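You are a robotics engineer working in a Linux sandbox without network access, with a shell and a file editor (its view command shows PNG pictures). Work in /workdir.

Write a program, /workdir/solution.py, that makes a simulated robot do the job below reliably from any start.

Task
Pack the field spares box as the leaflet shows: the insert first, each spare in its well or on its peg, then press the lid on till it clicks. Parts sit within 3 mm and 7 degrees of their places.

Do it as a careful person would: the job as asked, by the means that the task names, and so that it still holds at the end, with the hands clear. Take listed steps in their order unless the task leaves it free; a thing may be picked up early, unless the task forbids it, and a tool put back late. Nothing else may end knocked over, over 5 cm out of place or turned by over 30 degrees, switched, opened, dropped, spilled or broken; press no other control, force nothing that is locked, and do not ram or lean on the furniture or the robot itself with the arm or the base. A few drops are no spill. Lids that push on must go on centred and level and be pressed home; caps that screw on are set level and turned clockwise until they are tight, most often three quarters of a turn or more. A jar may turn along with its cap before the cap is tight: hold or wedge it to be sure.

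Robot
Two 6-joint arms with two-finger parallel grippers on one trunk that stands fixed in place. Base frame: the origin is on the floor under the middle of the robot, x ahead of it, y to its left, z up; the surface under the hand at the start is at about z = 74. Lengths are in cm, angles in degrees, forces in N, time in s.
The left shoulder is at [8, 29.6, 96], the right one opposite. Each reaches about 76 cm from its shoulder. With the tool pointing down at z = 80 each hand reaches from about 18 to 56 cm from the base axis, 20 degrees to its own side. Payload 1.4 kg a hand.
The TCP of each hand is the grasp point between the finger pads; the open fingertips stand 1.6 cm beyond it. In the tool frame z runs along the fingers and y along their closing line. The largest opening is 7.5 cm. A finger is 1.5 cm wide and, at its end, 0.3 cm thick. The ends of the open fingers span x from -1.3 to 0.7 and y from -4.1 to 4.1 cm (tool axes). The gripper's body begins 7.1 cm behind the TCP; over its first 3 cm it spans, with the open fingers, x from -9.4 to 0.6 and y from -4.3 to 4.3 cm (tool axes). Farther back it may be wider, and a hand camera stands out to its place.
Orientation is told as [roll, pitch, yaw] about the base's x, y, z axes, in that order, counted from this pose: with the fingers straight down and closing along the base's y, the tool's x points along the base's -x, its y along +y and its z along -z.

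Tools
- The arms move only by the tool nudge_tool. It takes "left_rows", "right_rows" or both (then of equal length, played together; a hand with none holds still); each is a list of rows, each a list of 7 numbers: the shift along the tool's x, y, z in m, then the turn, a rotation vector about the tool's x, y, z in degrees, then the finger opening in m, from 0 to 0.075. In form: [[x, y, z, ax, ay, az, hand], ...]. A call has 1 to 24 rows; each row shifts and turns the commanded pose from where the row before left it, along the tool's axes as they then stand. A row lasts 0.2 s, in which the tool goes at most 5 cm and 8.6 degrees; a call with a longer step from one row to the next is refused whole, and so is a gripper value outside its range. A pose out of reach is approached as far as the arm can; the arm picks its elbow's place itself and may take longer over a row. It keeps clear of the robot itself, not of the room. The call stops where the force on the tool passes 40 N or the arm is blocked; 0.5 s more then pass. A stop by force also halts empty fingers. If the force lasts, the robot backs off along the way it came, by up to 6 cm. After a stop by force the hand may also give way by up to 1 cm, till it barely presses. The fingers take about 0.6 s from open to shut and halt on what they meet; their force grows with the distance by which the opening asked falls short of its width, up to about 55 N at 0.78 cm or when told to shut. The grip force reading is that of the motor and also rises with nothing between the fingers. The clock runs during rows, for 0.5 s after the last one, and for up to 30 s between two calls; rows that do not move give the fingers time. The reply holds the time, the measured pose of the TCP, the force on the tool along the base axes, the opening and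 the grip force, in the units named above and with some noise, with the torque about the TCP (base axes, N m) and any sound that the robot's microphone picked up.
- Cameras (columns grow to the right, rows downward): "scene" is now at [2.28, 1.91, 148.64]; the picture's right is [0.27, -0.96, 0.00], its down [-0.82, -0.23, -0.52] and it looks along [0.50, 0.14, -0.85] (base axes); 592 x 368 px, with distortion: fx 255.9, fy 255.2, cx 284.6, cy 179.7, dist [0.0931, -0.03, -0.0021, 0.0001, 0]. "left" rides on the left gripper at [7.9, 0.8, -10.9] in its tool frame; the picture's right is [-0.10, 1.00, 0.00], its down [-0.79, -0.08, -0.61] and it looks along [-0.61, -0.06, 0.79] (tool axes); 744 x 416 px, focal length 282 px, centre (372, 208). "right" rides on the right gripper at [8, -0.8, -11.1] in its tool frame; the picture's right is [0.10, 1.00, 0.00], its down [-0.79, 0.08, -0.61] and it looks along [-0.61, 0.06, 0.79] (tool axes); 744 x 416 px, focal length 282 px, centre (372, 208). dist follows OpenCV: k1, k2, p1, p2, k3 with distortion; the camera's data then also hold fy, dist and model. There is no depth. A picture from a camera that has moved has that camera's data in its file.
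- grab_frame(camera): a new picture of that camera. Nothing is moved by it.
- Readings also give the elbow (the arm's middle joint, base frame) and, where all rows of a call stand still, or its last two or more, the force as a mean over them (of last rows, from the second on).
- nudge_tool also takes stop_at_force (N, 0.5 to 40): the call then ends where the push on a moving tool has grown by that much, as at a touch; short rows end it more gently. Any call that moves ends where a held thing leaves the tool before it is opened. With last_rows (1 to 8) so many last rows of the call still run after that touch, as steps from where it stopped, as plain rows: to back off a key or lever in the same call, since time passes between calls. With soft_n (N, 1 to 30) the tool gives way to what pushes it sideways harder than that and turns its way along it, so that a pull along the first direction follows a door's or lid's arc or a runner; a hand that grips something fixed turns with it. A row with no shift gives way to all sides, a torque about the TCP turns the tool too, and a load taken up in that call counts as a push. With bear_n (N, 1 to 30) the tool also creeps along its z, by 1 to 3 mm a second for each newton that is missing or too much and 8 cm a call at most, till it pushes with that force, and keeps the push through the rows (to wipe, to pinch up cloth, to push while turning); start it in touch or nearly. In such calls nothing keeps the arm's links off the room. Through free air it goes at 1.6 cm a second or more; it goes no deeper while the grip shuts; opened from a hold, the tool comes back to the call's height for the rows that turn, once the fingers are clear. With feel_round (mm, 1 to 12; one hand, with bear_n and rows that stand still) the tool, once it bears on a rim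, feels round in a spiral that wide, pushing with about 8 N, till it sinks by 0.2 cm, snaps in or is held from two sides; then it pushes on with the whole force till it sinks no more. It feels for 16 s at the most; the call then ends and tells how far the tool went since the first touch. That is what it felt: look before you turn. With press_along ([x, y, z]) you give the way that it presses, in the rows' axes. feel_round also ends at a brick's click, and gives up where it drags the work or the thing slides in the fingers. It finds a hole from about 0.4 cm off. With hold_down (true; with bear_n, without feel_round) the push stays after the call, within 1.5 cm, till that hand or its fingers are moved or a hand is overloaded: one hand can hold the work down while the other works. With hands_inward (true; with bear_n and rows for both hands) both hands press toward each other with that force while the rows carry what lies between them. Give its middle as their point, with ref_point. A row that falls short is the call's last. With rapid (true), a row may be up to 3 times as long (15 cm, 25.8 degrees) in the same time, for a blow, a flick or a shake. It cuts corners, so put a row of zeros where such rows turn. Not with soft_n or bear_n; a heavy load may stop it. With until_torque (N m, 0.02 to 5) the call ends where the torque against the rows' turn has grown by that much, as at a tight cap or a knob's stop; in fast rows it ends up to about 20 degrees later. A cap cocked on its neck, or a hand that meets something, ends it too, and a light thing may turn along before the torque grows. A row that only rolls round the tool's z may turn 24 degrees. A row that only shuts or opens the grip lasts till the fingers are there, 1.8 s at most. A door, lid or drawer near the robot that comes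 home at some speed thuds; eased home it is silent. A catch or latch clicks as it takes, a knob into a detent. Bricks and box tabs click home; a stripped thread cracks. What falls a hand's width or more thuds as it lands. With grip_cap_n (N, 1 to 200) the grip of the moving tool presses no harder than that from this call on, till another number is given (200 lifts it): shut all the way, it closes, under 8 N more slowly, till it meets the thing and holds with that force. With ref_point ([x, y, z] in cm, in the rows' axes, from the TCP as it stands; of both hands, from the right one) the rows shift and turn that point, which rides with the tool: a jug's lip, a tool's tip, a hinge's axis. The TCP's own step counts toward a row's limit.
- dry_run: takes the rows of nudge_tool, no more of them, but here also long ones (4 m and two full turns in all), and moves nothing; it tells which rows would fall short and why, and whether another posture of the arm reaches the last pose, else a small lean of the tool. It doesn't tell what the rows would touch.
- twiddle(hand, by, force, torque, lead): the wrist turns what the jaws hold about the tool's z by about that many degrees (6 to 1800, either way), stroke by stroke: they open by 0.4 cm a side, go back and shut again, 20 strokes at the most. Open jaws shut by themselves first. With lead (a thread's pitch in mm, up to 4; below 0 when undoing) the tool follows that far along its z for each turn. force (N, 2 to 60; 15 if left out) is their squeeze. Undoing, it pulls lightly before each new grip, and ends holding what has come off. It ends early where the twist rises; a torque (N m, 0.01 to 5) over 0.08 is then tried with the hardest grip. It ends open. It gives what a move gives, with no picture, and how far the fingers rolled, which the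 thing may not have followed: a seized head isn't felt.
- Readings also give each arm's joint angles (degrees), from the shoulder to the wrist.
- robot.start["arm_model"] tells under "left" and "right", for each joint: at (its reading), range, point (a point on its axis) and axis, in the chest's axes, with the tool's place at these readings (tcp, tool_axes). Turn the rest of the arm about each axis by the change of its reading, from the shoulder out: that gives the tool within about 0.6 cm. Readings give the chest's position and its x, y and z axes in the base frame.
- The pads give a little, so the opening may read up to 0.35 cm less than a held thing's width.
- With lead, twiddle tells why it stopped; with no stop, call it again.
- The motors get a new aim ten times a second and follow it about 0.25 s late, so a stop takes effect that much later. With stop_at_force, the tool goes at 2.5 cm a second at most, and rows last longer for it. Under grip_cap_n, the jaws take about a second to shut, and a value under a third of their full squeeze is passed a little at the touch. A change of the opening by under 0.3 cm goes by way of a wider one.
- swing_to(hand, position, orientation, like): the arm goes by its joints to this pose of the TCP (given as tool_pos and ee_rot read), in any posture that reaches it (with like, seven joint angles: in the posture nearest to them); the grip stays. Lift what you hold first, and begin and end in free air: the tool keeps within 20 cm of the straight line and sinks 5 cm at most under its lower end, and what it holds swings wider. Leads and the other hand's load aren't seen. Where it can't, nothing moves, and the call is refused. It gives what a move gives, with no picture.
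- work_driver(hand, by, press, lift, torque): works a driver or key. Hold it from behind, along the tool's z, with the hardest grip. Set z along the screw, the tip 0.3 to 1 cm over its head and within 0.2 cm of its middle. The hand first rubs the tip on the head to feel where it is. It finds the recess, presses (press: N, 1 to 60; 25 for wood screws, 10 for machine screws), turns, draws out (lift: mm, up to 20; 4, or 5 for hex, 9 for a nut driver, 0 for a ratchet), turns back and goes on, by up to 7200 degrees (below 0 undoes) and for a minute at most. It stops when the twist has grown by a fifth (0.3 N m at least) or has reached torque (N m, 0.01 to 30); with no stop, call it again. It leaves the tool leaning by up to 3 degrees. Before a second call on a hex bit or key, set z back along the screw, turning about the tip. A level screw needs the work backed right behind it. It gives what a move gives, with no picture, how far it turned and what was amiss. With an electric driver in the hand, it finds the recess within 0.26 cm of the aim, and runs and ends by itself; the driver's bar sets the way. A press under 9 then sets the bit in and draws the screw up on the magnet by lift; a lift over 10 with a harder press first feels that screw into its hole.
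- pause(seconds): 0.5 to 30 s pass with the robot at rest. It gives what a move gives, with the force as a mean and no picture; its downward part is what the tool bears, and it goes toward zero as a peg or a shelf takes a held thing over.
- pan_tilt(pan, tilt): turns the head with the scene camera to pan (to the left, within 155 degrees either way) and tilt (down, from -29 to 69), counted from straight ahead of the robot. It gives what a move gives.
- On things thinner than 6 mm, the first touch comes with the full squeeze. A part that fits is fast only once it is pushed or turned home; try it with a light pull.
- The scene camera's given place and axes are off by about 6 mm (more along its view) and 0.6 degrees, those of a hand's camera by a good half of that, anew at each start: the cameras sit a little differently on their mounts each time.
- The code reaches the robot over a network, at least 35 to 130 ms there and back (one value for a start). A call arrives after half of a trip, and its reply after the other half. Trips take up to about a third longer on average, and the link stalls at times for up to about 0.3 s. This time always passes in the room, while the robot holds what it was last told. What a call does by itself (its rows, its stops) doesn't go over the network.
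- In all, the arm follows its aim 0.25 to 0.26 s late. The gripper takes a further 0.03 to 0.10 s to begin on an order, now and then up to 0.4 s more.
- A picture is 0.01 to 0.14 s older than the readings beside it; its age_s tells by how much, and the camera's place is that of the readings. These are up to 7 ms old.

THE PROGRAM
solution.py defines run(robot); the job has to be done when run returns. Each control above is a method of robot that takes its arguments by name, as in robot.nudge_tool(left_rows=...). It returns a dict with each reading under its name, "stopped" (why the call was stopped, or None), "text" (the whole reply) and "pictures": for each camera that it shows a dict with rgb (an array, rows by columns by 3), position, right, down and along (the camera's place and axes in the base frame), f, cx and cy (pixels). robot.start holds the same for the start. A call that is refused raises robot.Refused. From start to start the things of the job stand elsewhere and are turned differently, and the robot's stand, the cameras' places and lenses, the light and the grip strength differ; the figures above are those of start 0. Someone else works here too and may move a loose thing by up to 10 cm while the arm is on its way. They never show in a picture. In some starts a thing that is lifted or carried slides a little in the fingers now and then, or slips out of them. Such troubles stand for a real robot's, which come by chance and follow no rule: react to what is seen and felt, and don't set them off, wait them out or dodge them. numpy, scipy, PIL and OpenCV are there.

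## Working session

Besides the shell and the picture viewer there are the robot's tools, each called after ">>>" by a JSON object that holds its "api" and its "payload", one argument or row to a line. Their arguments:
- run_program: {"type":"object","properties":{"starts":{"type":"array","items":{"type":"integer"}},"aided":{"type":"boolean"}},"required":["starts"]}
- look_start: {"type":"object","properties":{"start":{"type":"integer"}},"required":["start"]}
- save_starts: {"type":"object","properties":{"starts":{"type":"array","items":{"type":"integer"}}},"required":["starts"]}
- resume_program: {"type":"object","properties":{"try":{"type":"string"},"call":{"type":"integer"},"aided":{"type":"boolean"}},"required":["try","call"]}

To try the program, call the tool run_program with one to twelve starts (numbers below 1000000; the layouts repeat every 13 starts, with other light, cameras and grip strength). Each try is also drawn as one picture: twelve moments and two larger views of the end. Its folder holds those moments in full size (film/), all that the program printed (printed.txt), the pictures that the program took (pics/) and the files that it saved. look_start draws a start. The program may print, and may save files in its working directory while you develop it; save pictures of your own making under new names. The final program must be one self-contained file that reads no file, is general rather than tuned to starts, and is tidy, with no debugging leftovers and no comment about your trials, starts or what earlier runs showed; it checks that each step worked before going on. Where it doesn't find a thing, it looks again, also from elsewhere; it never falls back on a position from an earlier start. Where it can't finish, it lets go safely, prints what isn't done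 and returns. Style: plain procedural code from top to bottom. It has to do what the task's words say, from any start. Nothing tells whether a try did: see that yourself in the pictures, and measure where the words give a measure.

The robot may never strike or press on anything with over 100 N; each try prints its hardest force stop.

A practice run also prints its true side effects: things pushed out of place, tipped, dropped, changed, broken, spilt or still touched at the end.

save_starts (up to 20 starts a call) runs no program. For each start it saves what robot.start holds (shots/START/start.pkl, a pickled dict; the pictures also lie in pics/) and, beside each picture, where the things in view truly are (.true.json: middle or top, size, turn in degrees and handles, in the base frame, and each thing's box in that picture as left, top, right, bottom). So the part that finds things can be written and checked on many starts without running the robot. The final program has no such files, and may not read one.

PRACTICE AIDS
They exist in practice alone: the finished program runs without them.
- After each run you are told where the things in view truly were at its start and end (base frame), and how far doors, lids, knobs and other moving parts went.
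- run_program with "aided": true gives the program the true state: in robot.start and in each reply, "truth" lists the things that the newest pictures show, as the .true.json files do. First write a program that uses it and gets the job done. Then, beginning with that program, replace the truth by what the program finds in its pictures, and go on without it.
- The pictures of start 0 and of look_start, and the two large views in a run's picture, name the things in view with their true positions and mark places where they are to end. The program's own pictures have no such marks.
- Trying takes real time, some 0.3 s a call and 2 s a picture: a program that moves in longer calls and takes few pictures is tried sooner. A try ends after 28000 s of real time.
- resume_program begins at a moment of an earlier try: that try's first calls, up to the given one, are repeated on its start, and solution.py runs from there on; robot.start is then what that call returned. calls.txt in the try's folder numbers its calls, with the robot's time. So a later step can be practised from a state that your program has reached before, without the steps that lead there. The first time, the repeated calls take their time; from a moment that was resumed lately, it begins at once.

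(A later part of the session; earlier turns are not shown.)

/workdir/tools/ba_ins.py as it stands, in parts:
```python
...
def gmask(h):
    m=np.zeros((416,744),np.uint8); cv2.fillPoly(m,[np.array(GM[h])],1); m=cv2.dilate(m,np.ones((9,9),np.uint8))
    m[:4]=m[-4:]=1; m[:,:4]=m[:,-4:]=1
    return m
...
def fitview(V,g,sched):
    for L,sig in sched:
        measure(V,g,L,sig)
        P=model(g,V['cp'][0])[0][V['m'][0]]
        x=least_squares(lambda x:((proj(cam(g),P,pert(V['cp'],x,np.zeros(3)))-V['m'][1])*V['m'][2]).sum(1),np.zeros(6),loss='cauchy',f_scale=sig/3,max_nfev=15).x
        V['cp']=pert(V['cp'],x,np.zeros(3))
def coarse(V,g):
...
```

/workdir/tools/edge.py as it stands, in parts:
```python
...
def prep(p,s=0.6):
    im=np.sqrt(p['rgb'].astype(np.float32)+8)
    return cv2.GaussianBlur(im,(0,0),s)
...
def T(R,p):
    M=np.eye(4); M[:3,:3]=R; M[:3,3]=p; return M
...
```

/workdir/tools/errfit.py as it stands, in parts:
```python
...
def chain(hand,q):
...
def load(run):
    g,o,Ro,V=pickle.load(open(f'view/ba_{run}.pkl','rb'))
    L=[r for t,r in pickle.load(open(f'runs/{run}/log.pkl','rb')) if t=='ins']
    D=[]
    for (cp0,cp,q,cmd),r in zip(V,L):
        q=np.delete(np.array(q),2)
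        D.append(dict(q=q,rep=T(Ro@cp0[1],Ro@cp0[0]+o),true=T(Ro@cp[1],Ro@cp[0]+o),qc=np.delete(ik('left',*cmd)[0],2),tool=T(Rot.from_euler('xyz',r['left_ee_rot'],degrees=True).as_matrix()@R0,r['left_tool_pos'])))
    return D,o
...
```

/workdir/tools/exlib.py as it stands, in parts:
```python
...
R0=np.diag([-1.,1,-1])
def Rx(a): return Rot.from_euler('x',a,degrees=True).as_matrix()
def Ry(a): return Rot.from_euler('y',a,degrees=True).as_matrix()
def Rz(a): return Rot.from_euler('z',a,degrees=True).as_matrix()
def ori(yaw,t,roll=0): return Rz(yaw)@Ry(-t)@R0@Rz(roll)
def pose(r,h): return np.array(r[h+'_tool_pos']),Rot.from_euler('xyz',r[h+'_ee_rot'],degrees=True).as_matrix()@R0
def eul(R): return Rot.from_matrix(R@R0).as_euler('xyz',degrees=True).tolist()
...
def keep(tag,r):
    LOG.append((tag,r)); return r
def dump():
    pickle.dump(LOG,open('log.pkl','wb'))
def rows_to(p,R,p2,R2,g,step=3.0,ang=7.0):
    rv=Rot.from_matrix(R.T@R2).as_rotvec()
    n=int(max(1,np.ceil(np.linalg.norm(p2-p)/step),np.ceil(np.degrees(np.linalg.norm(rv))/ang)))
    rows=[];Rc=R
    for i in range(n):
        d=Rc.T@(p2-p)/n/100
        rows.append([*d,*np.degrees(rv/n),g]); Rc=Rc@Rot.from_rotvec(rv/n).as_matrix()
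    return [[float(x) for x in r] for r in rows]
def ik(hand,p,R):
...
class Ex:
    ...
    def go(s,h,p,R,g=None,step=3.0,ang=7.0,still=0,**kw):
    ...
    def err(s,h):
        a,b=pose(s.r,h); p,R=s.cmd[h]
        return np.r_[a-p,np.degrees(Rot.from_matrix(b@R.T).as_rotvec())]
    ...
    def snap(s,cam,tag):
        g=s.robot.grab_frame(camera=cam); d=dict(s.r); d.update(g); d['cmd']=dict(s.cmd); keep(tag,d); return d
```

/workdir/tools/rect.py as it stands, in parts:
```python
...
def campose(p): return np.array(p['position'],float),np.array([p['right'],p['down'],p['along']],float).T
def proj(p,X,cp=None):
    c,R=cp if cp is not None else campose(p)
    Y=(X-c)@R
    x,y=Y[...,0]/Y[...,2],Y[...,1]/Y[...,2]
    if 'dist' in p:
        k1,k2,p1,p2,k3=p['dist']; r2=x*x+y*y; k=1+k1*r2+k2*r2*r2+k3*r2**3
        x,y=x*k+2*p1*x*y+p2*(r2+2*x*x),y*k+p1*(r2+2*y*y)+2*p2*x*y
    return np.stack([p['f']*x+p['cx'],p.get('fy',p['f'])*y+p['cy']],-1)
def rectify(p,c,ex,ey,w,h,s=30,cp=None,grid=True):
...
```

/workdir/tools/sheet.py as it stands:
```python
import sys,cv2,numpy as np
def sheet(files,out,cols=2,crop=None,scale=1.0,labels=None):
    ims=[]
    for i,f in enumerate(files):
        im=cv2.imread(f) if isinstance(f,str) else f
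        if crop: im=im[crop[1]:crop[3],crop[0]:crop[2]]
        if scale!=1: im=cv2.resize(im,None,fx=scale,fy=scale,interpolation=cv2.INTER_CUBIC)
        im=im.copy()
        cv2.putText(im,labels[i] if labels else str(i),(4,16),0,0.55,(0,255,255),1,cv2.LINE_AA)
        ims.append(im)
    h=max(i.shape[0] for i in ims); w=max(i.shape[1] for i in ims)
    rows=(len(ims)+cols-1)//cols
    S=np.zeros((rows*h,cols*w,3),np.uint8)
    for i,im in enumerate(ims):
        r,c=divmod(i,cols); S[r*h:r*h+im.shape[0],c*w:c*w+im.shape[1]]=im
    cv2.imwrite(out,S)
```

```bash
cd /workdir; python3 - <<'E'
import pickle,sys,glob
sys.path.insert(0,'tools')
from sheet import *; from rect import *
out=[];lab=[];F=[]
for run in sorted(glob.glob('runs/007_*')):
    L=pickle.load(open(f'{run}/log.pkl','rb'))
    for i,(t,r) in enumerate(L):
        if t=='finger': F.append(r['pictures']['right']['rgb'][::-1,::-1,::-1][130:416,230:520])
        if t[-1] in '05':
            h,p=list(r['pictures'].items())[0]
            name=t.rstrip('0123456789')
            cs=[np.array(x['centre']) for x in r['truth'] if x['name']==name]
            if not cs: continue
            c=min(cs,key=lambda c:np.linalg.norm(c-p['position']-10*np.array(p['along'])))
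            u,v=proj(p,c); d=(c-p['position'])@p['along']; s=int(282/d*3.3)
            M=np.array([[-140/s,0,140+140/s*u],[0,-140/s,140+140/s*v]])
            out.append(cv2.warpAffine(p['rgb'][:,:,::-1],M,(280,280),flags=cv2.INTER_CUBIC)); lab.append(f'{i} {h[0]} {t[-2:]}')
sheet(out,'view/a.png',6,labels=lab); print(len(out))
sheet(F,'view/b.png',3,scale=2)
E
```

```text
20
```

View /workdir/view/a.png

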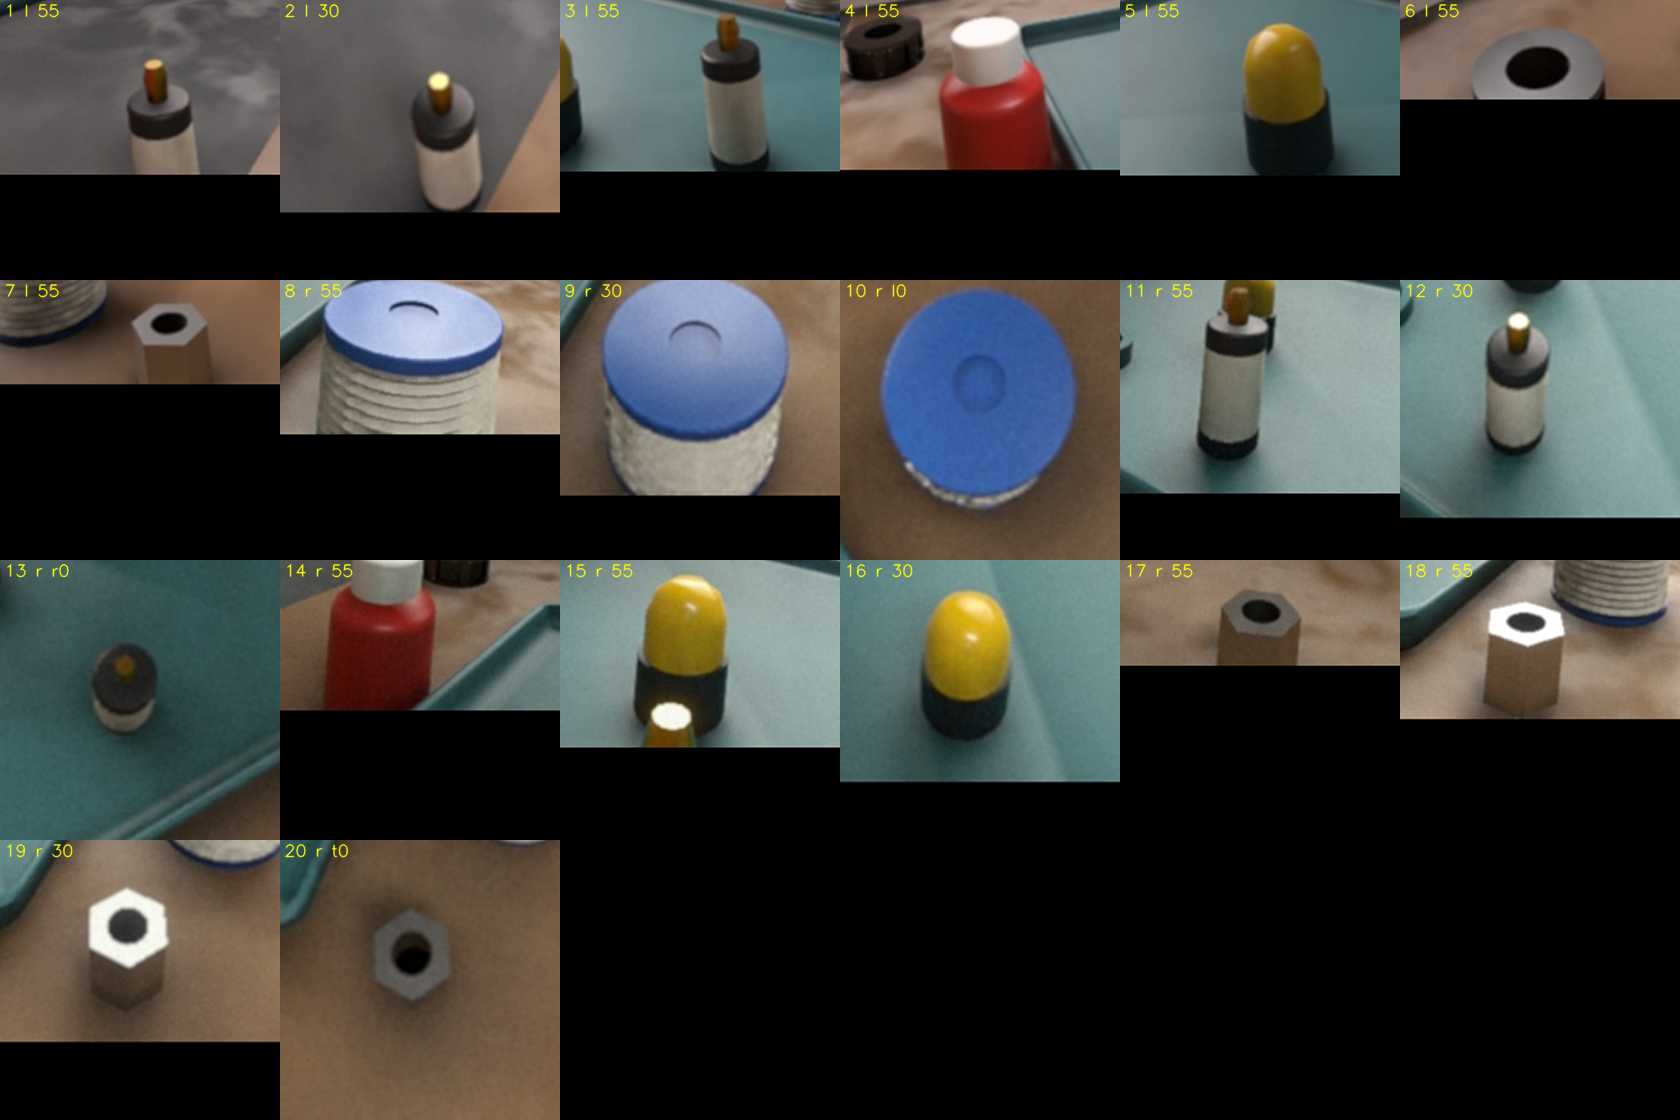

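View /workdir/view/b.png

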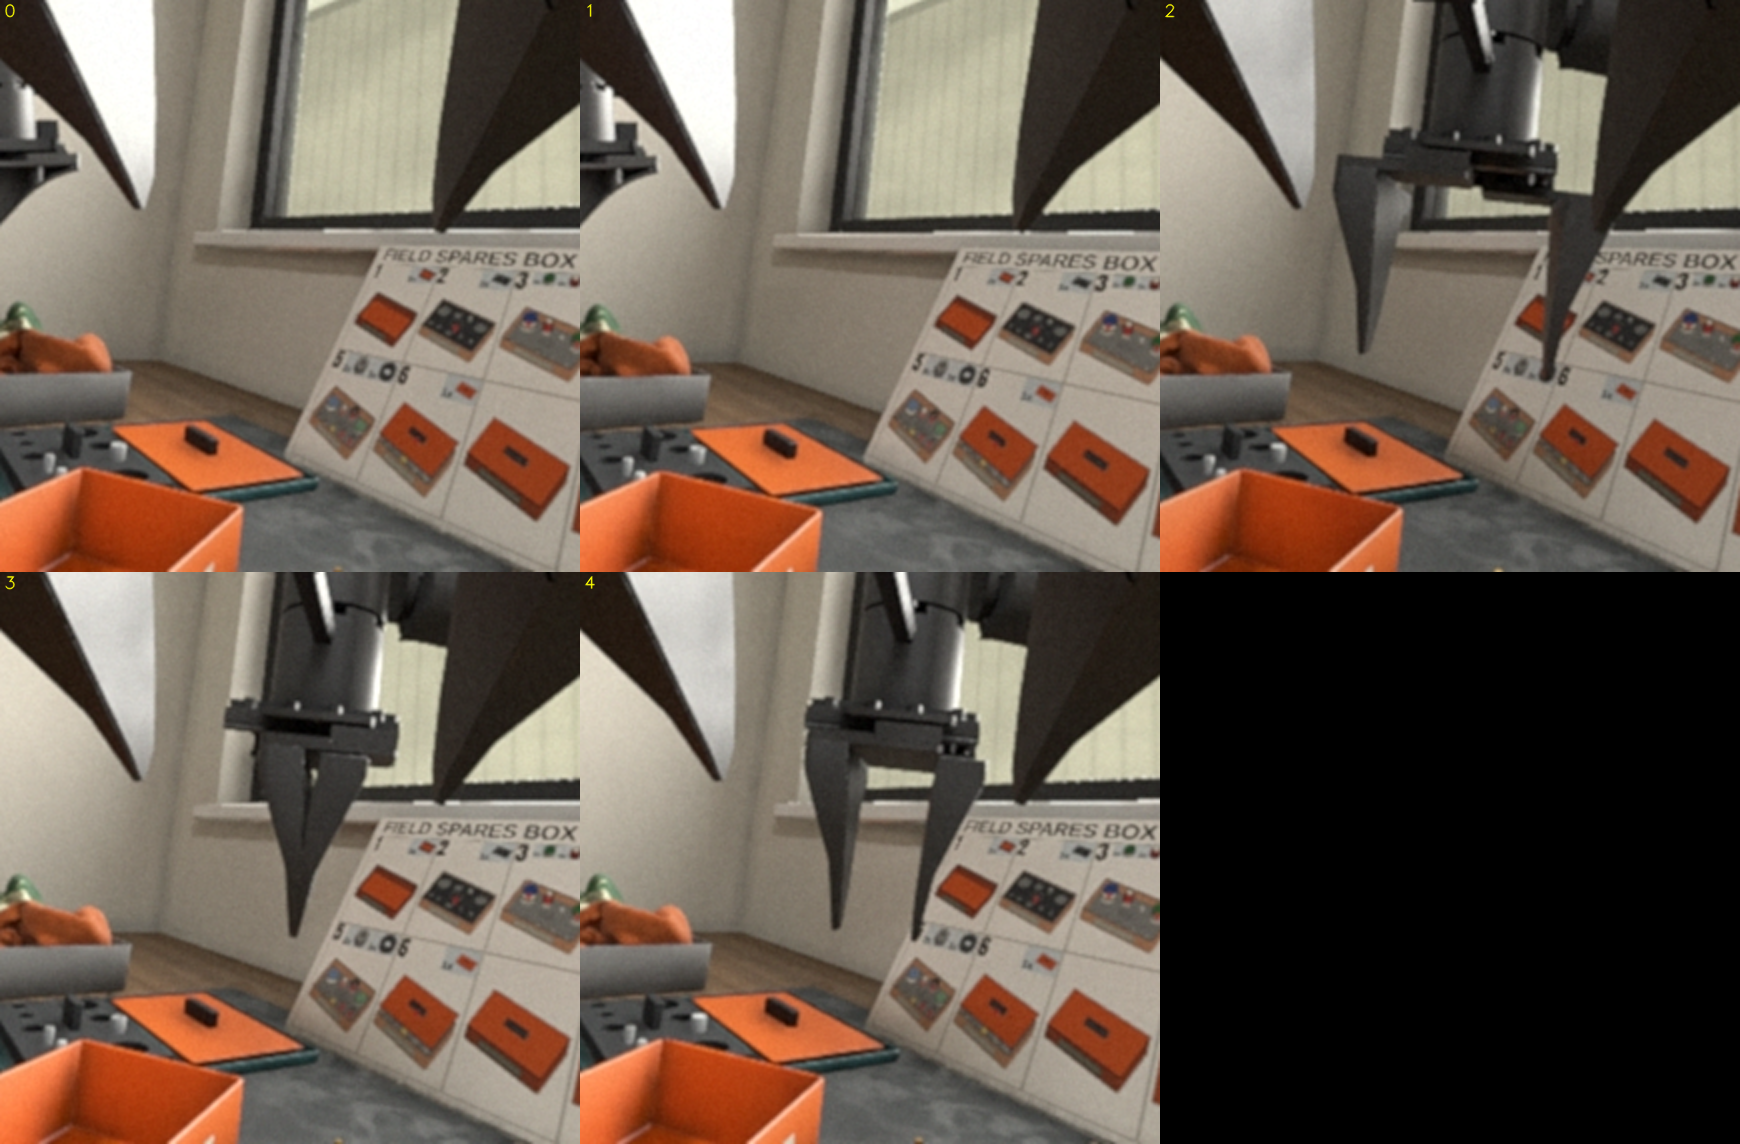

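```bash
cd /workdir; python3 - <<'E'
import pickle,sys
sys.path.insert(0,'tools')
from sheet import *; from errfit import *; from rect import *
D,o=load('005_start1'); X=np.linalg.inv(D[0]['tool'])@D[0]['rep']; X=X@T(rv([.22,.02,-.02]),[.3,.1,-.3]); print(X)
L=pickle.load(open('runs/003_start1/log.pkl','rb')); p=dict([r for t,r in L if t=='leaf2'][0]['pictures']['left']); p['cx']-=.5;p['cy']-=.5
L=pickle.load(open('runs/005_start1/log.pkl','rb')); p2=dict(p); p2['rgb']=np.clip(np.median([r['pictures']['left']['rgb'] for t,r in L[1:] if 'left' in r['pictures']],0)*1.6,0,255).astype(np.uint8)
cp=(X[:3,3],X[:3,:3])
out=[rectify(q,[-3,y,-3],[1,0,0],[0,0,-1],12,12,40,cp) for q in (p,p2) for y in (-3.75,3.75)]
sheet(out,'view/a.png',4)
E
```

```text
[[ -0.1   -0.79  -0.61   8.12]
 [  0.99  -0.08  -0.06   1.12]
 [  0.    -0.61   0.79 -11.35]
 [  0.     0.     0.     1.  ]]
```

View /workdir/view/a.png

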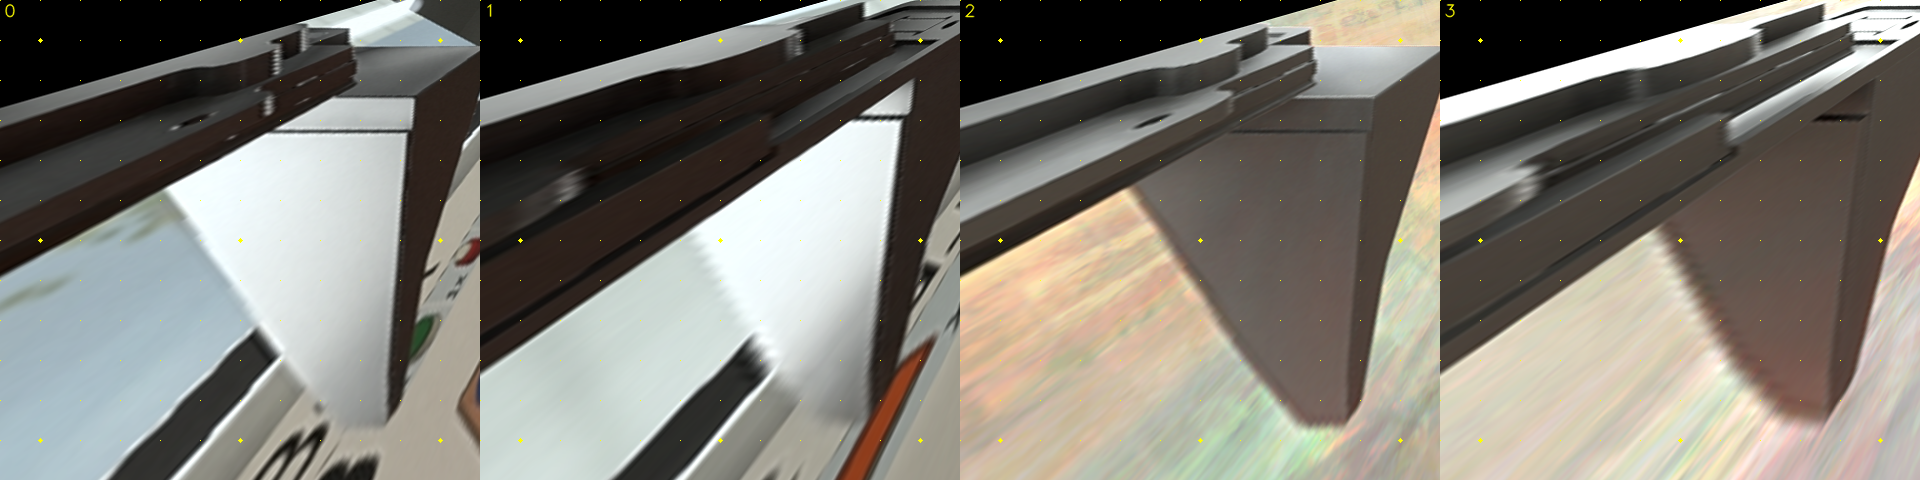

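```bash
cd /workdir; cat >> tools/exlib.py <<'E'
def fk(hand,q):
    s=1 if hand=='left' else -1
    q=np.array(q,float)
    A=Rz(-s*q[0]); th=q[1]+q[3]+q[4]-180
    W=np.array([2,0,0])+Ry(q[1])@[0,0,26.4]+Ry(q[1]+q[3]-90)@[24.5,0,6]+Ry(th)@[0,0,-7.4]
    R=A@Ry(th)@Rx(s*(q[5]-90))@Rz(s*q[6])@R0
    return np.array([6,30*s,96])+A@W+16.63*R[:,2]+4.4*R[:,0],R
E
cat > ex5.py <<'E'
def run(robot):
    e=Ex(robot); h='left'
    c=np.array([t for t in robot.start['truth'] if t['name']=='moulded insert'][0]['centre'])
    p0=np.r_[c[:2]+[2,0],81.5]; R=ori(0,10)
    e.go(h,p0+[0,0,8],R); e.go(h,p0,R,still=2)
    q0=ik(h,p0,R)[0]
    band={0:.4,1:1.6,3:1.1,4:1.3,5:.85,6:.8}
    for j in (0,1,3,4,5,6):
        b=band[j]
        seq=[b+.6,b+.7,b+.9]+list(b+.9-2*b+np.array([.3,.1,-.1,-.2,-.3,-.4,-.5,-.6,-.8]))+list(b+.1+np.array([-.3,-.1,.1,.2,.3,.4,.5,.6,.8]))+[0]
        for d in seq:
            q=q0.copy(); q[j]+=d
            e.go(h,*fk(h,q),still=1)
            if j in (0,1,3,6): r=e.snap(h,('j',j,d))
            else: r=dict(e.r); r['cmd']=dict(e.cmd); keep(('j',j,d),r)
    dump()
E
cat tools/exlib.py ex5.py > solution.py
cat > tools/an5.py <<'E'
import sys; sys.path.insert(0,'tools')
from ba_ins import *; from kin import ik,R0
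run=sys.argv[1]
g=pickle.load(open('view/ba_005_start1.pkl','rb'))[0]
L=pickle.load(open(f'runs/{run}/log.pkl','rb'))
t=[t for t in L[0][1]['truth'] if t['name']=='moulded insert'][0]
o=np.array([*t['centre'][:2],74.4]); Ro=Rz(t['yaw']); off=None; lastj=None
from errfit import chain
for tag,r in L[1:]:
    _,j,d=tag
    q=ik('left',np.array(r['left_tool_pos']),Rot.from_euler('xyz',r['left_ee_rot'],degrees=True).as_matrix()@R0)[0]
    if j!=lastj: qs=q.copy(); ref=None; print('\njoint',j,'(cmd, motor, true)'); lastj=j
    s=f'({d:.1f} {q[j]-qs[j]:.2f}'
    if r['pictures']:
        p=r['pictures']['left']; c,R=campose(p); cp0=(Ro.T@(c-o),Ro.T@R)
        V=dict(p=p,im=prep(p),mask=gmask('left'),cp=cp0)
        if off is None: coarse(V,g); fitview(V,g,[(8,6),(6,4),(4,3)])
        else: M=T(cp0[1],cp0[0])@off; V['cp']=(M[:3,3],M[:3,:3])
        fitview(V,g,[(5,4),(3,2),(2,1)])
        M=T(V['cp'][1],V['cp'][0]); off=np.linalg.inv(T(cp0[1],cp0[0]))@M
        X=np.linalg.inv(chain('left',np.delete(q,2))[0])@T(R,c)
        tool=T(Ro,o)@M@np.linalg.inv(X)
        if ref is None: ref=tool
        _,A,P,_=chain('left',np.delete(q,2)); k=j if j<2 else j-1
        v=np.cross(A[k],tool[:3,3]-P[k])*np.pi/180
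        s+=f' {(tool[:3,3]-ref[:3,3])@v/(v@v):.2f}' if j<6 else f' {np.degrees(Rot.from_matrix(tool[:3,:3]@ref[:3,:3].T).as_rotvec())@A[k]:.2f}'
    print(s+')',end=' ')
E
```

```text
(no output)
```

>>> {"api": "run_program", "payload": {
  "starts": [1],
  "aided": true
}}

```text
start 1: the program ran to its end; ended at 147 s after 222 calls; force stops 0; side effects: none; picture: runs/008_start1/film.png
truly, at the start (base frame, cm): field spares box middle [54.1, 15.2, 76.9], turned 177.0 degrees; moulded insert middle [51.0, 44.5, 76.4], turned -90.0 degrees; starter cord reel middle [45.6, 26.3, 75.5], turned 80.0 degrees; fuel filter middle [38.9, 26.3, 75.8], turned 1.0 degrees; fuel filter middle [41.9, -15.3, 75.8], turned -98.0 degrees; mixing oil shot middle [53.3, -23.3, 76.0], turned -173.0 degrees; gear grease pot middle [62.9, -10.3, 76.0], turned 8.0 degrees; fuel primer middle [54.1, -9.2, 75.9], turned -64.0 degrees; rim sprocket middle [40.6, 1.8, 74.6], turned 12.0 degrees; long cover nut middle [33.6, -5.4, 74.8], turned 55.0 degrees; long cover nut middle [70.6, 2.7, 74.8], turned -105.0 degrees; spares box lid middle [64.9, 44.5, 75.7], turned -90.0 degrees; orange t-shirt middle [53.1, 67.4, 77.6], its own corners (two of the hem, then the upper outer ends) [[45.3, 72.0, 74.6], [62.2, 72.7, 74.7], [58.3, 68.7, 74.6], [50.5, 66.8, 74.5]], the middle of its top edge [62.0, 63.9, 75.7], 18% lying open; lid tray middle [58.0, 44.5, 74.6], turned -90.0 degrees
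truly, at the end (base frame, cm): field spares box middle [54.1, 15.2, 76.9], turned 177.0 degrees; moulded insert middle [51.0, 44.5, 76.4], turned -90.0 degrees; starter cord reel middle [45.6, 26.3, 75.5], turned 80.0 degrees; fuel filter middle [38.9, 26.3, 75.8], turned 1.0 degrees; fuel filter middle [41.9, -15.3, 75.8], turned -98.0 degrees; mixing oil shot middle [53.3, -23.3, 76.0], turned -173.0 degrees; gear grease pot middle [62.9, -10.3, 76.0], turned 8.0 degrees; fuel primer middle [54.1, -9.2, 75.9], turned -64.0 degrees; rim sprocket middle [40.6, 1.8, 74.6], turned 12.0 degrees; long cover nut middle [33.6, -5.4, 74.8], turned 55.0 degrees; long cover nut middle [70.6, 2.7, 74.8], turned -105.0 degrees; spares box lid middle [64.9, 44.5, 75.7], turned -90.0 degrees; lid tray middle [58.0, 44.5, 74.6], turned -90.0 degrees; orange t-shirt middle [53.1, 67.4, 77.6], its own corners (two of the hem, then the upper outer ends) [[45.3, 72.0, 74.6], [62.2, 72.7, 74.7], [58.3, 68.7, 74.6], [50.5, 66.8, 74.5]], the middle of its top edge [62.0, 63.9, 75.7], 18% lying open; t-shirt basket middle [53.0, 76.2, 77.0], turned 180.0 degrees; green t-shirt middle [52.0, 82.9, 78.1], its own corners (two of the hem, then the upper outer ends) [[62.2, 82.9, 74.6], [49.0, 84.6, 74.6], [49.5, 77.3, 74.5], [55.6, 84.8, 76.4]], the middle of its top edge [59.5, 82.2, 76.3], 16% lying open
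```

```bash
cd /workdir; export OMP_NUM_THREADS=1 OPENBLAS_NUM_THREADS=1; python3 tools/an5.py 008_start1
```

```text
joint 0 (cmd, motor, true)
(1.0 0.00 0.00) (1.1 0.02 0.00) (1.3 0.05 0.02) (0.8 -0.08 0.06) (0.6 -0.19 0.07) (0.4 -0.25 0.07) (0.3 -0.29 0.05) (0.2 -0.31 0.06) (0.1 -0.32 0.04) (0.0 -0.49 -0.09) (-0.1 -0.59 -0.22) (-0.3 -0.74 -0.36) (0.2 -0.60 -0.37) (0.4 -0.46 -0.36) (0.6 -0.40 -0.36) (0.7 -0.39 -0.35) (0.8 -0.39 -0.33) (0.9 -0.40 -0.39) (1.0 -0.33 -0.30) (1.1 -0.24 -0.21) (1.3 -0.05 0.02) (0.0 -0.39 0.01) 
joint 1 (cmd, motor, true)
(2.2 0.00 0.00) (2.3 0.02 0.01) (2.5 0.02 0.01) (-0.4 -0.25 0.07) (-0.6 -0.23 0.04) (-0.8 -0.24 0.03) (-0.9 -0.22 -0.02) (-1.0 -0.33 -0.04) (-1.1 -0.29 -0.06) (-1.2 -0.18 -0.07) (-1.3 -0.33 -0.08) (-1.5 -0.31 -0.10) (1.4 -0.23 -0.17) (1.6 -0.20 -0.16) (1.8 -0.20 -0.15) (1.9 -0.19 -0.13) (2.0 -0.22 -0.11) (2.1 -0.27 -0.01) (2.2 -0.28 0.00) (2.3 -0.18 0.04) (2.5 -0.02 0.05) (0.0 -0.29 0.05) 
joint 3 (cmd, motor, true)
(1.7 0.00 0.00) (1.8 0.00 -0.01) (2.0 0.04 -0.01) (0.1 -1.29 -1.21) (-0.1 -1.54 -1.55) (-0.3 -1.67 -1.59) (-0.4 -1.94 -1.83) (-0.5 -1.77 -1.86) (-0.6 -1.86 -1.88) (-0.7 -1.92 -1.91) (-0.8 -2.11 -1.96) (-1.0 -2.27 -2.29) (0.9 -1.38 -1.54) (1.1 -1.34 -1.53) (1.3 -1.10 -1.26) (1.4 -1.02 -1.25) (1.5 -1.02 -1.24) (1.6 -0.97 -0.94) (1.7 -1.00 -0.95) (1.8 -0.82 -0.82) (2.0 -0.44 -0.67) (0.0 -1.74 -1.85) 
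joint 4 (cmd, motor, true)
(1.9 0.00) (2.0 -0.18) (2.2 -0.18) (-0.1 -0.71) (-0.3 -0.64) (-0.5 -0.61) (-0.6 -0.55) (-0.7 -1.22) (-0.8 -1.19) (-0.9 -1.16) (-1.0 -1.15) (-1.2 -1.17) (1.1 -1.17) (1.3 -1.16) (1.5 -0.61) (1.6 -0.59) (1.7 -0.55) (1.8 -0.54) (1.9 0.08) (2.0 0.12) (2.2 -0.07) (0.0 0.04) 
joint 5 (cmd, motor, true)
(1.4 0.00) (1.5 -0.00) (1.8 0.01) (0.4 -0.22) (0.2 -0.21) (-0.0 -0.31) (-0.1 -0.31) (-0.2 -0.35) (-0.3 -0.35) (-0.4 -0.35) (-0.5 -0.35) (-0.8 -0.65) (0.6 -0.47) (0.8 -0.47) (1.1 -0.38) (1.1 -0.37) (1.2 -0.37) (1.4 -0.37) (1.4 -0.27) (1.5 -0.28) (1.8 0.24) (0.0 -0.18) 
joint 6 (cmd, motor, true)
(1.4 0.00 0.00) (1.5 0.28 0.27) (1.7 0.29 0.29) (0.4 0.15 0.27) (0.2 0.15 0.26) (0.0 -0.03 0.13) (-0.1 -0.03 0.15) (-0.2 -0.03 0.15) (-0.3 -0.07 0.11) (-0.4 -0.07 0.11) (-0.5 -0.41 -0.20) (-0.7 -0.59 -0.37) (0.6 -0.58 -0.45) (0.8 -0.52 -0.43) (1.0 -0.21 -0.13) (1.1 -0.20 -0.13) (1.2 -0.23 -0.16) (1.3 -0.23 -0.16) (1.4 0.22 0.24) (1.5 0.22 0.24) (1.7 0.22 0.24) (0.0 0.06 0.23) 
```

```bash
cd /workdir; cat > ex6.py <<'E'
def run(robot):
    e=Ex(robot); h='left'
    rng=np.random.default_rng(0)
    def play(qs):
        rows=[]
        for q in qs:
            p,R=fk(h,q); rows+=rows_to(*e.cmd[h],p,R,.075,5,8.5); e.cmd[h]=(p,R)
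        e.r=robot.nudge_tool(left_rows=rows)
    for p0,R in ((np.array([50,28,86.]),ori(0,15)),(np.array([40,12,86.]),ori(40,0))):
        e.go(h,p0+[0,0,3],R)
        q0=ik(h,p0,R)[0]; dq=ik(h,p0-[0,0,1],R)[0]-q0; print('dq per cm down',dq)
        band=np.array([.55,1.7,0,1.1,1.3,.85,.8])
        for mode,run,n in (('all',1.5,2),('all',1.5,6),('arm',1.0,2),('arm',1.0,6),('arm',0.5,3),('arm',0.5,8)):
            E=[];Q=[]
            s=np.where(dq>=0,1.,-1.); s[2]=0
            if mode=='arm': s[4:]=0; play([q0])
            for k in range(9):
                t=np.zeros(7); t[[0,1,3]]=rng.uniform(-.25,.25,3)
                q=q0+t
                back=q-s*(band+run); a=q+s*(band-run); b=q+s*band
                play([back,back]+[a+(b-a)*i/n for i in range(n+1)])
                E.append(pose(e.r,h)[0]-fk(h,q)[0]); Q.append(np.array(e.r['left_joint angles'])-q)
            E=np.array(E[1:])*10; Q=np.array(Q[1:]); print(mode,run,n,'mm mean',E.mean(0),'sd',E.std(0),'q',Q.mean(0),Q.std(0))
E
cat tools/exlib.py ex6.py > solution.py
```

```text
(no output)
```

>>> {"api": "run_program", "payload": {
  "starts": [1],
  "aided": true
}}

```text
start 1: the program ran to its end; ended at 254 s after 118 calls; force stops 0; side effects: none; picture: runs/009_start1/film.png
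truly, at the start (base frame, cm): field spares box middle [54.1, 15.2, 76.9], turned 177.0 degrees; moulded insert middle [51.0, 44.5, 76.4], turned -90.0 degrees; starter cord reel middle [45.6, 26.3, 75.5], turned 80.0 degrees; fuel filter middle [38.9, 26.3, 75.8], turned 1.0 degrees; fuel filter middle [41.9, -15.3, 75.8], turned -98.0 degrees; mixing oil shot middle [53.3, -23.3, 76.0], turned -173.0 degrees; gear grease pot middle [62.9, -10.3, 76.0], turned 8.0 degrees; fuel primer middle [54.1, -9.2, 75.9], turned -64.0 degrees; rim sprocket middle [40.6, 1.8, 74.6], turned 12.0 degrees; long cover nut middle [33.6, -5.4, 74.8], turned 55.0 degrees; long cover nut middle [70.6, 2.7, 74.8], turned -105.0 degrees; spares box lid middle [64.9, 44.5, 75.7], turned -90.0 degrees; orange t-shirt middle [53.1, 67.4, 77.6], its own corners (two of the hem, then the upper outer ends) [[45.3, 72.0, 74.6], [62.2, 72.7, 74.7], [58.3, 68.7, 74.6], [50.5, 66.8, 74.5]], the middle of its top edge [62.0, 63.9, 75.7], 18% lying open; lid tray middle [58.0, 44.5, 74.6], turned -90.0 degrees
truly, at the end (base frame, cm): field spares box middle [60.8, 13.7, 76.9], turned 178.0 degrees; moulded insert middle [51.0, 44.5, 76.4], turned -90.0 degrees; starter cord reel middle [45.6, 26.3, 75.5], turned 80.0 degrees; fuel filter middle [38.9, 26.3, 75.8], turned 1.0 degrees; fuel filter middle [41.9, -15.3, 75.8], turned -98.0 degrees; mixing oil shot middle [53.3, -23.3, 76.0], turned -173.0 degrees; gear grease pot middle [62.9, -10.3, 76.0], turned 8.0 degrees; fuel primer middle [54.1, -9.2, 75.9], turned -64.0 degrees; rim sprocket middle [40.6, 1.8, 74.6], turned 12.0 degrees; long cover nut middle [33.6, -5.4, 74.8], turned 55.0 degrees; long cover nut middle [70.6, 2.7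, 74.8], turned -105.0 degrees; spares box lid middle [64.9, 44.5, 75.7], turned -90.0 degrees; picking tray middle [54.5, -7.5, 74.6], turned -90.0 degrees; lid tray middle [58.0, 44.5, 74.6], turned -90.0 degrees; field spares leaflet middle [83.0, 18.0, 87.3], turned -90.0 degrees
dq per cm down [ 0.    0.66  0.    1.27 -1.93  0.    0.  ]
all 1.5 2 mm mean [-3.22 -1.9  -4.75] sd [0.91 0.62 0.73] q [ 0.2   0.37  0.    0.49 -0.06 -0.12  0.03] [0.09 0.17 0.   0.43 0.29 0.05 0.11]
all 1.5 6 mm mean [-1.32  0.05 -4.65] sd [0.62 1.14 0.85] q [-0.01  0.43  0.    0.36 -0.34 -0.06 -0.04] [0.18 0.19 0.   0.27 0.16 0.18 0.16]
arm 1.0 2 mm mean [ 0.76 -0.3  -4.26] sd [2.03 0.29 0.76] q [ 0.01  0.57  0.    0.08 -0.52 -0.07 -0.12] [0.06 0.19 0.   0.43 0.07 0.   0.  ]
arm 1.0 6 mm mean [-0.26  0.94 -4.93] sd [1.13 0.91 1.15] q [-0.17  0.73  0.   -0.1  -0.14 -0.14 -0.12] [0.13 0.18 0.   0.23 0.1  0.05 0.  ]
arm 0.5 3 mm mean [ 0.7   0.05 -5.83] sd [0.58 1.21 0.92] q [-0.01  1.05  0.   -0.41 -0.1  -0.09 -0.14] [0.16 0.12 0.   0.14 0.   0.03 0.04]
arm 0.5 8 mm mean [ 1.51  0.41 -5.42] sd [0.85 0.95 1.01] q [-0.08  1.1   0.   -0.57 -0.1  -0.07 -0.12] [0.12 0.15 0.   0.17 0.   0.   0.  ]
dq per cm down [ 0.    0.75  0.    1.2  -1.95  0.    0.  ]
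all 1.5 2 mm mean [ 3.84 -0.1  -5.9 ] sd [0.6  0.86 0.49] q [-0.18  1.47  0.   -0.97 -0.23  0.05 -0.43] [0.11 0.15 0.   0.32 0.24 0.09 0.12]
all 1.5 6 mm mean [ 4.8  -0.32 -5.73] sd [0.49 0.74 0.44] q [-0.13  1.39  0.   -0.89 -0.47  0.16 -0.16] [0.07 0.22 0.   0.28 0.2  0.09 0.09]
arm 1.0 2 mm mean [ 3.97 -0.4  -5.89] sd [1.49 1.16 0.81] q [-0.05  1.39  0.   -0.86 -0.36  0.2  -0.15] [0.19 0.2  0.   0.33 0.03 0.   0.05]
arm 1.0 6 mm mean [ 2.31  0.24 -6.29] sd [0.52 0.46 0.65] q [-0.05  1.23  0.   -0.46 -0.37  0.2  -0.18] [0.08 0.09 0.   0.08 0.   0.   0.03]
arm 0.5 3 mm mean [ 0.17  1.75 -7.24] sd [1.49 0.73 1.12] q [-0.13  1.08  0.    0.04 -0.41  0.25 -0.2 ] [0.03 0.13 0.   0.3  0.05 0.05 0.  ]
arm 0.5 8 mm mean [-0.83  3.04 -6.18] sd [1.34 0.54 0.76] q [-0.26  0.68  0.    0.41 -0.38  0.21 -0.26] [0.05 0.24 0.   0.3  0.03 0.03 0.05]
```

```bash
cd /workdir; cat runs/009_start1/printed.txt
```

```text
dq per cm down [ 0.    0.66  0.    1.27 -1.93  0.    0.  ]
all 1.5 2 mm mean [-3.22 -1.9  -4.75] sd [0.91 0.62 0.73] q [ 0.2   0.37  0.    0.49 -0.06 -0.12  0.03] [0.09 0.17 0.   0.43 0.29 0.05 0.11]
all 1.5 6 mm mean [-1.32  0.05 -4.65] sd [0.62 1.14 0.85] q [-0.01  0.43  0.    0.36 -0.34 -0.06 -0.04] [0.18 0.19 0.   0.27 0.16 0.18 0.16]
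arm 1.0 2 mm mean [ 0.76 -0.3  -4.26] sd [2.03 0.29 0.76] q [ 0.01  0.57  0.    0.08 -0.52 -0.07 -0.12] [0.06 0.19 0.   0.43 0.07 0.   0.  ]
arm 1.0 6 mm mean [-0.26  0.94 -4.93] sd [1.13 0.91 1.15] q [-0.17  0.73  0.   -0.1  -0.14 -0.14 -0.12] [0.13 0.18 0.   0.23 0.1  0.05 0.  ]
arm 0.5 3 mm mean [ 0.7   0.05 -5.83] sd [0.58 1.21 0.92] q [-0.01  1.05  0.   -0.41 -0.1  -0.09 -0.14] [0.16 0.12 0.   0.14 0.   0.03 0.04]
arm 0.5 8 mm mean [ 1.51  0.41 -5.42] sd [0.85 0.95 1.01] q [-0.08  1.1   0.   -0.57 -0.1  -0.07 -0.12] [0.12 0.15 0.   0.17 0.   0.   0.  ]
dq per cm down [ 0.    0.75  0.    1.2  -1.95  0.    0.  ]
all 1.5 2 mm mean [ 3.84 -0.1  -5.9 ] sd [0.6  0.86 0.49] q [-0.18  1.47  0.   -0.97 -0.23  0.05 -0.43] [0.11 0.15 0.   0.32 0.24 0.09 0.12]
all 1.5 6 mm mean [ 4.8  -0.32 -5.73] sd [0.49 0.74 0.44] q [-0.13  1.39  0.   -0.89 -0.47  0.16 -0.16] [0.07 0.22 0.   0.28 0.2  0.09 0.09]
arm 1.0 2 mm mean [ 3.97 -0.4  -5.89] sd [1.49 1.16 0.81] q [-0.05  1.39  0.   -0.86 -0.36  0.2  -0.15] [0.19 0.2  0.   0.33 0.03 0.   0.05]
arm 1.0 6 mm mean [ 2.31  0.24 -6.29] sd [0.52 0.46 0.65] q [-0.05  1.23  0.   -0.46 -0.37  0.2  -0.18] [0.08 0.09 0.   0.08 0.   0.   0.03]
arm 0.5 3 mm mean [ 0.17  1.75 -7.24] sd [1.49 0.73 1.12] q [-0.13  1.08  0.    0.04 -0.41  0.25 -0.2 ] [0.03 0.13 0.   0.3  0.05 0.05 0.  ]
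arm 0.5 8 mm mean [-0.83  3.04 -6.18] sd [1.34 0.54 0.76] q [-0.26  0.68  0.    0.41 -0.38  0.21 -0.26] [0.05 0.24 0.   0.3  0.03 0.03 0.05]
```

```bash
cd /workdir; df -h . | tail -1; mkdir -p src; cat > ex7.py <<'E'
def run(robot):
    e=Ex(robot)
    e.go('left',[22,48,96],ori(25,5)); e.go('right',[22,-48,96],ori(-25,5))
    e.r=robot.pan_tilt(pan=12,tilt=56)
    e.snap('scene','scene')
    for h,s in (('left',1),('right',-1)):
        for p,yaw,t in (([30,17,95],-10,5),([39,17,94],-10,15),([49,17,93],-10,20),([57,17,91],-10,28),([46,6,92],-55,18),([46,24,92],45,15)):
            e.go(h,[p[0],p[1]*s,p[2]],ori(yaw*s,t),still=1); e.snap(h,'survey')
        e.go(h,[22,48*s,96],ori(25*s,5))
    p,R=np.array([25,48,94.]),ori(25,10)
    e.r=robot.swing_to(hand='left',position=p.tolist(),orientation=eul(R)); e.cmd['left']=(p,R); print(e.err('left'),e.r['clock'])
    e.go('left',p+[3,0,0],R); print(e.err('left')); e.go('left',p,R); print(e.err('left'),e.r['clock'])
    e.r=robot.swing_to(hand='left',position=p.tolist(),orientation=eul(R)); print(e.err('left'),e.r['clock'])
    dump()
E
cat tools/exlib.py ex7.py > solution.py
```

```text
/dev/vda        252G  1.9G   80G   3% /
```

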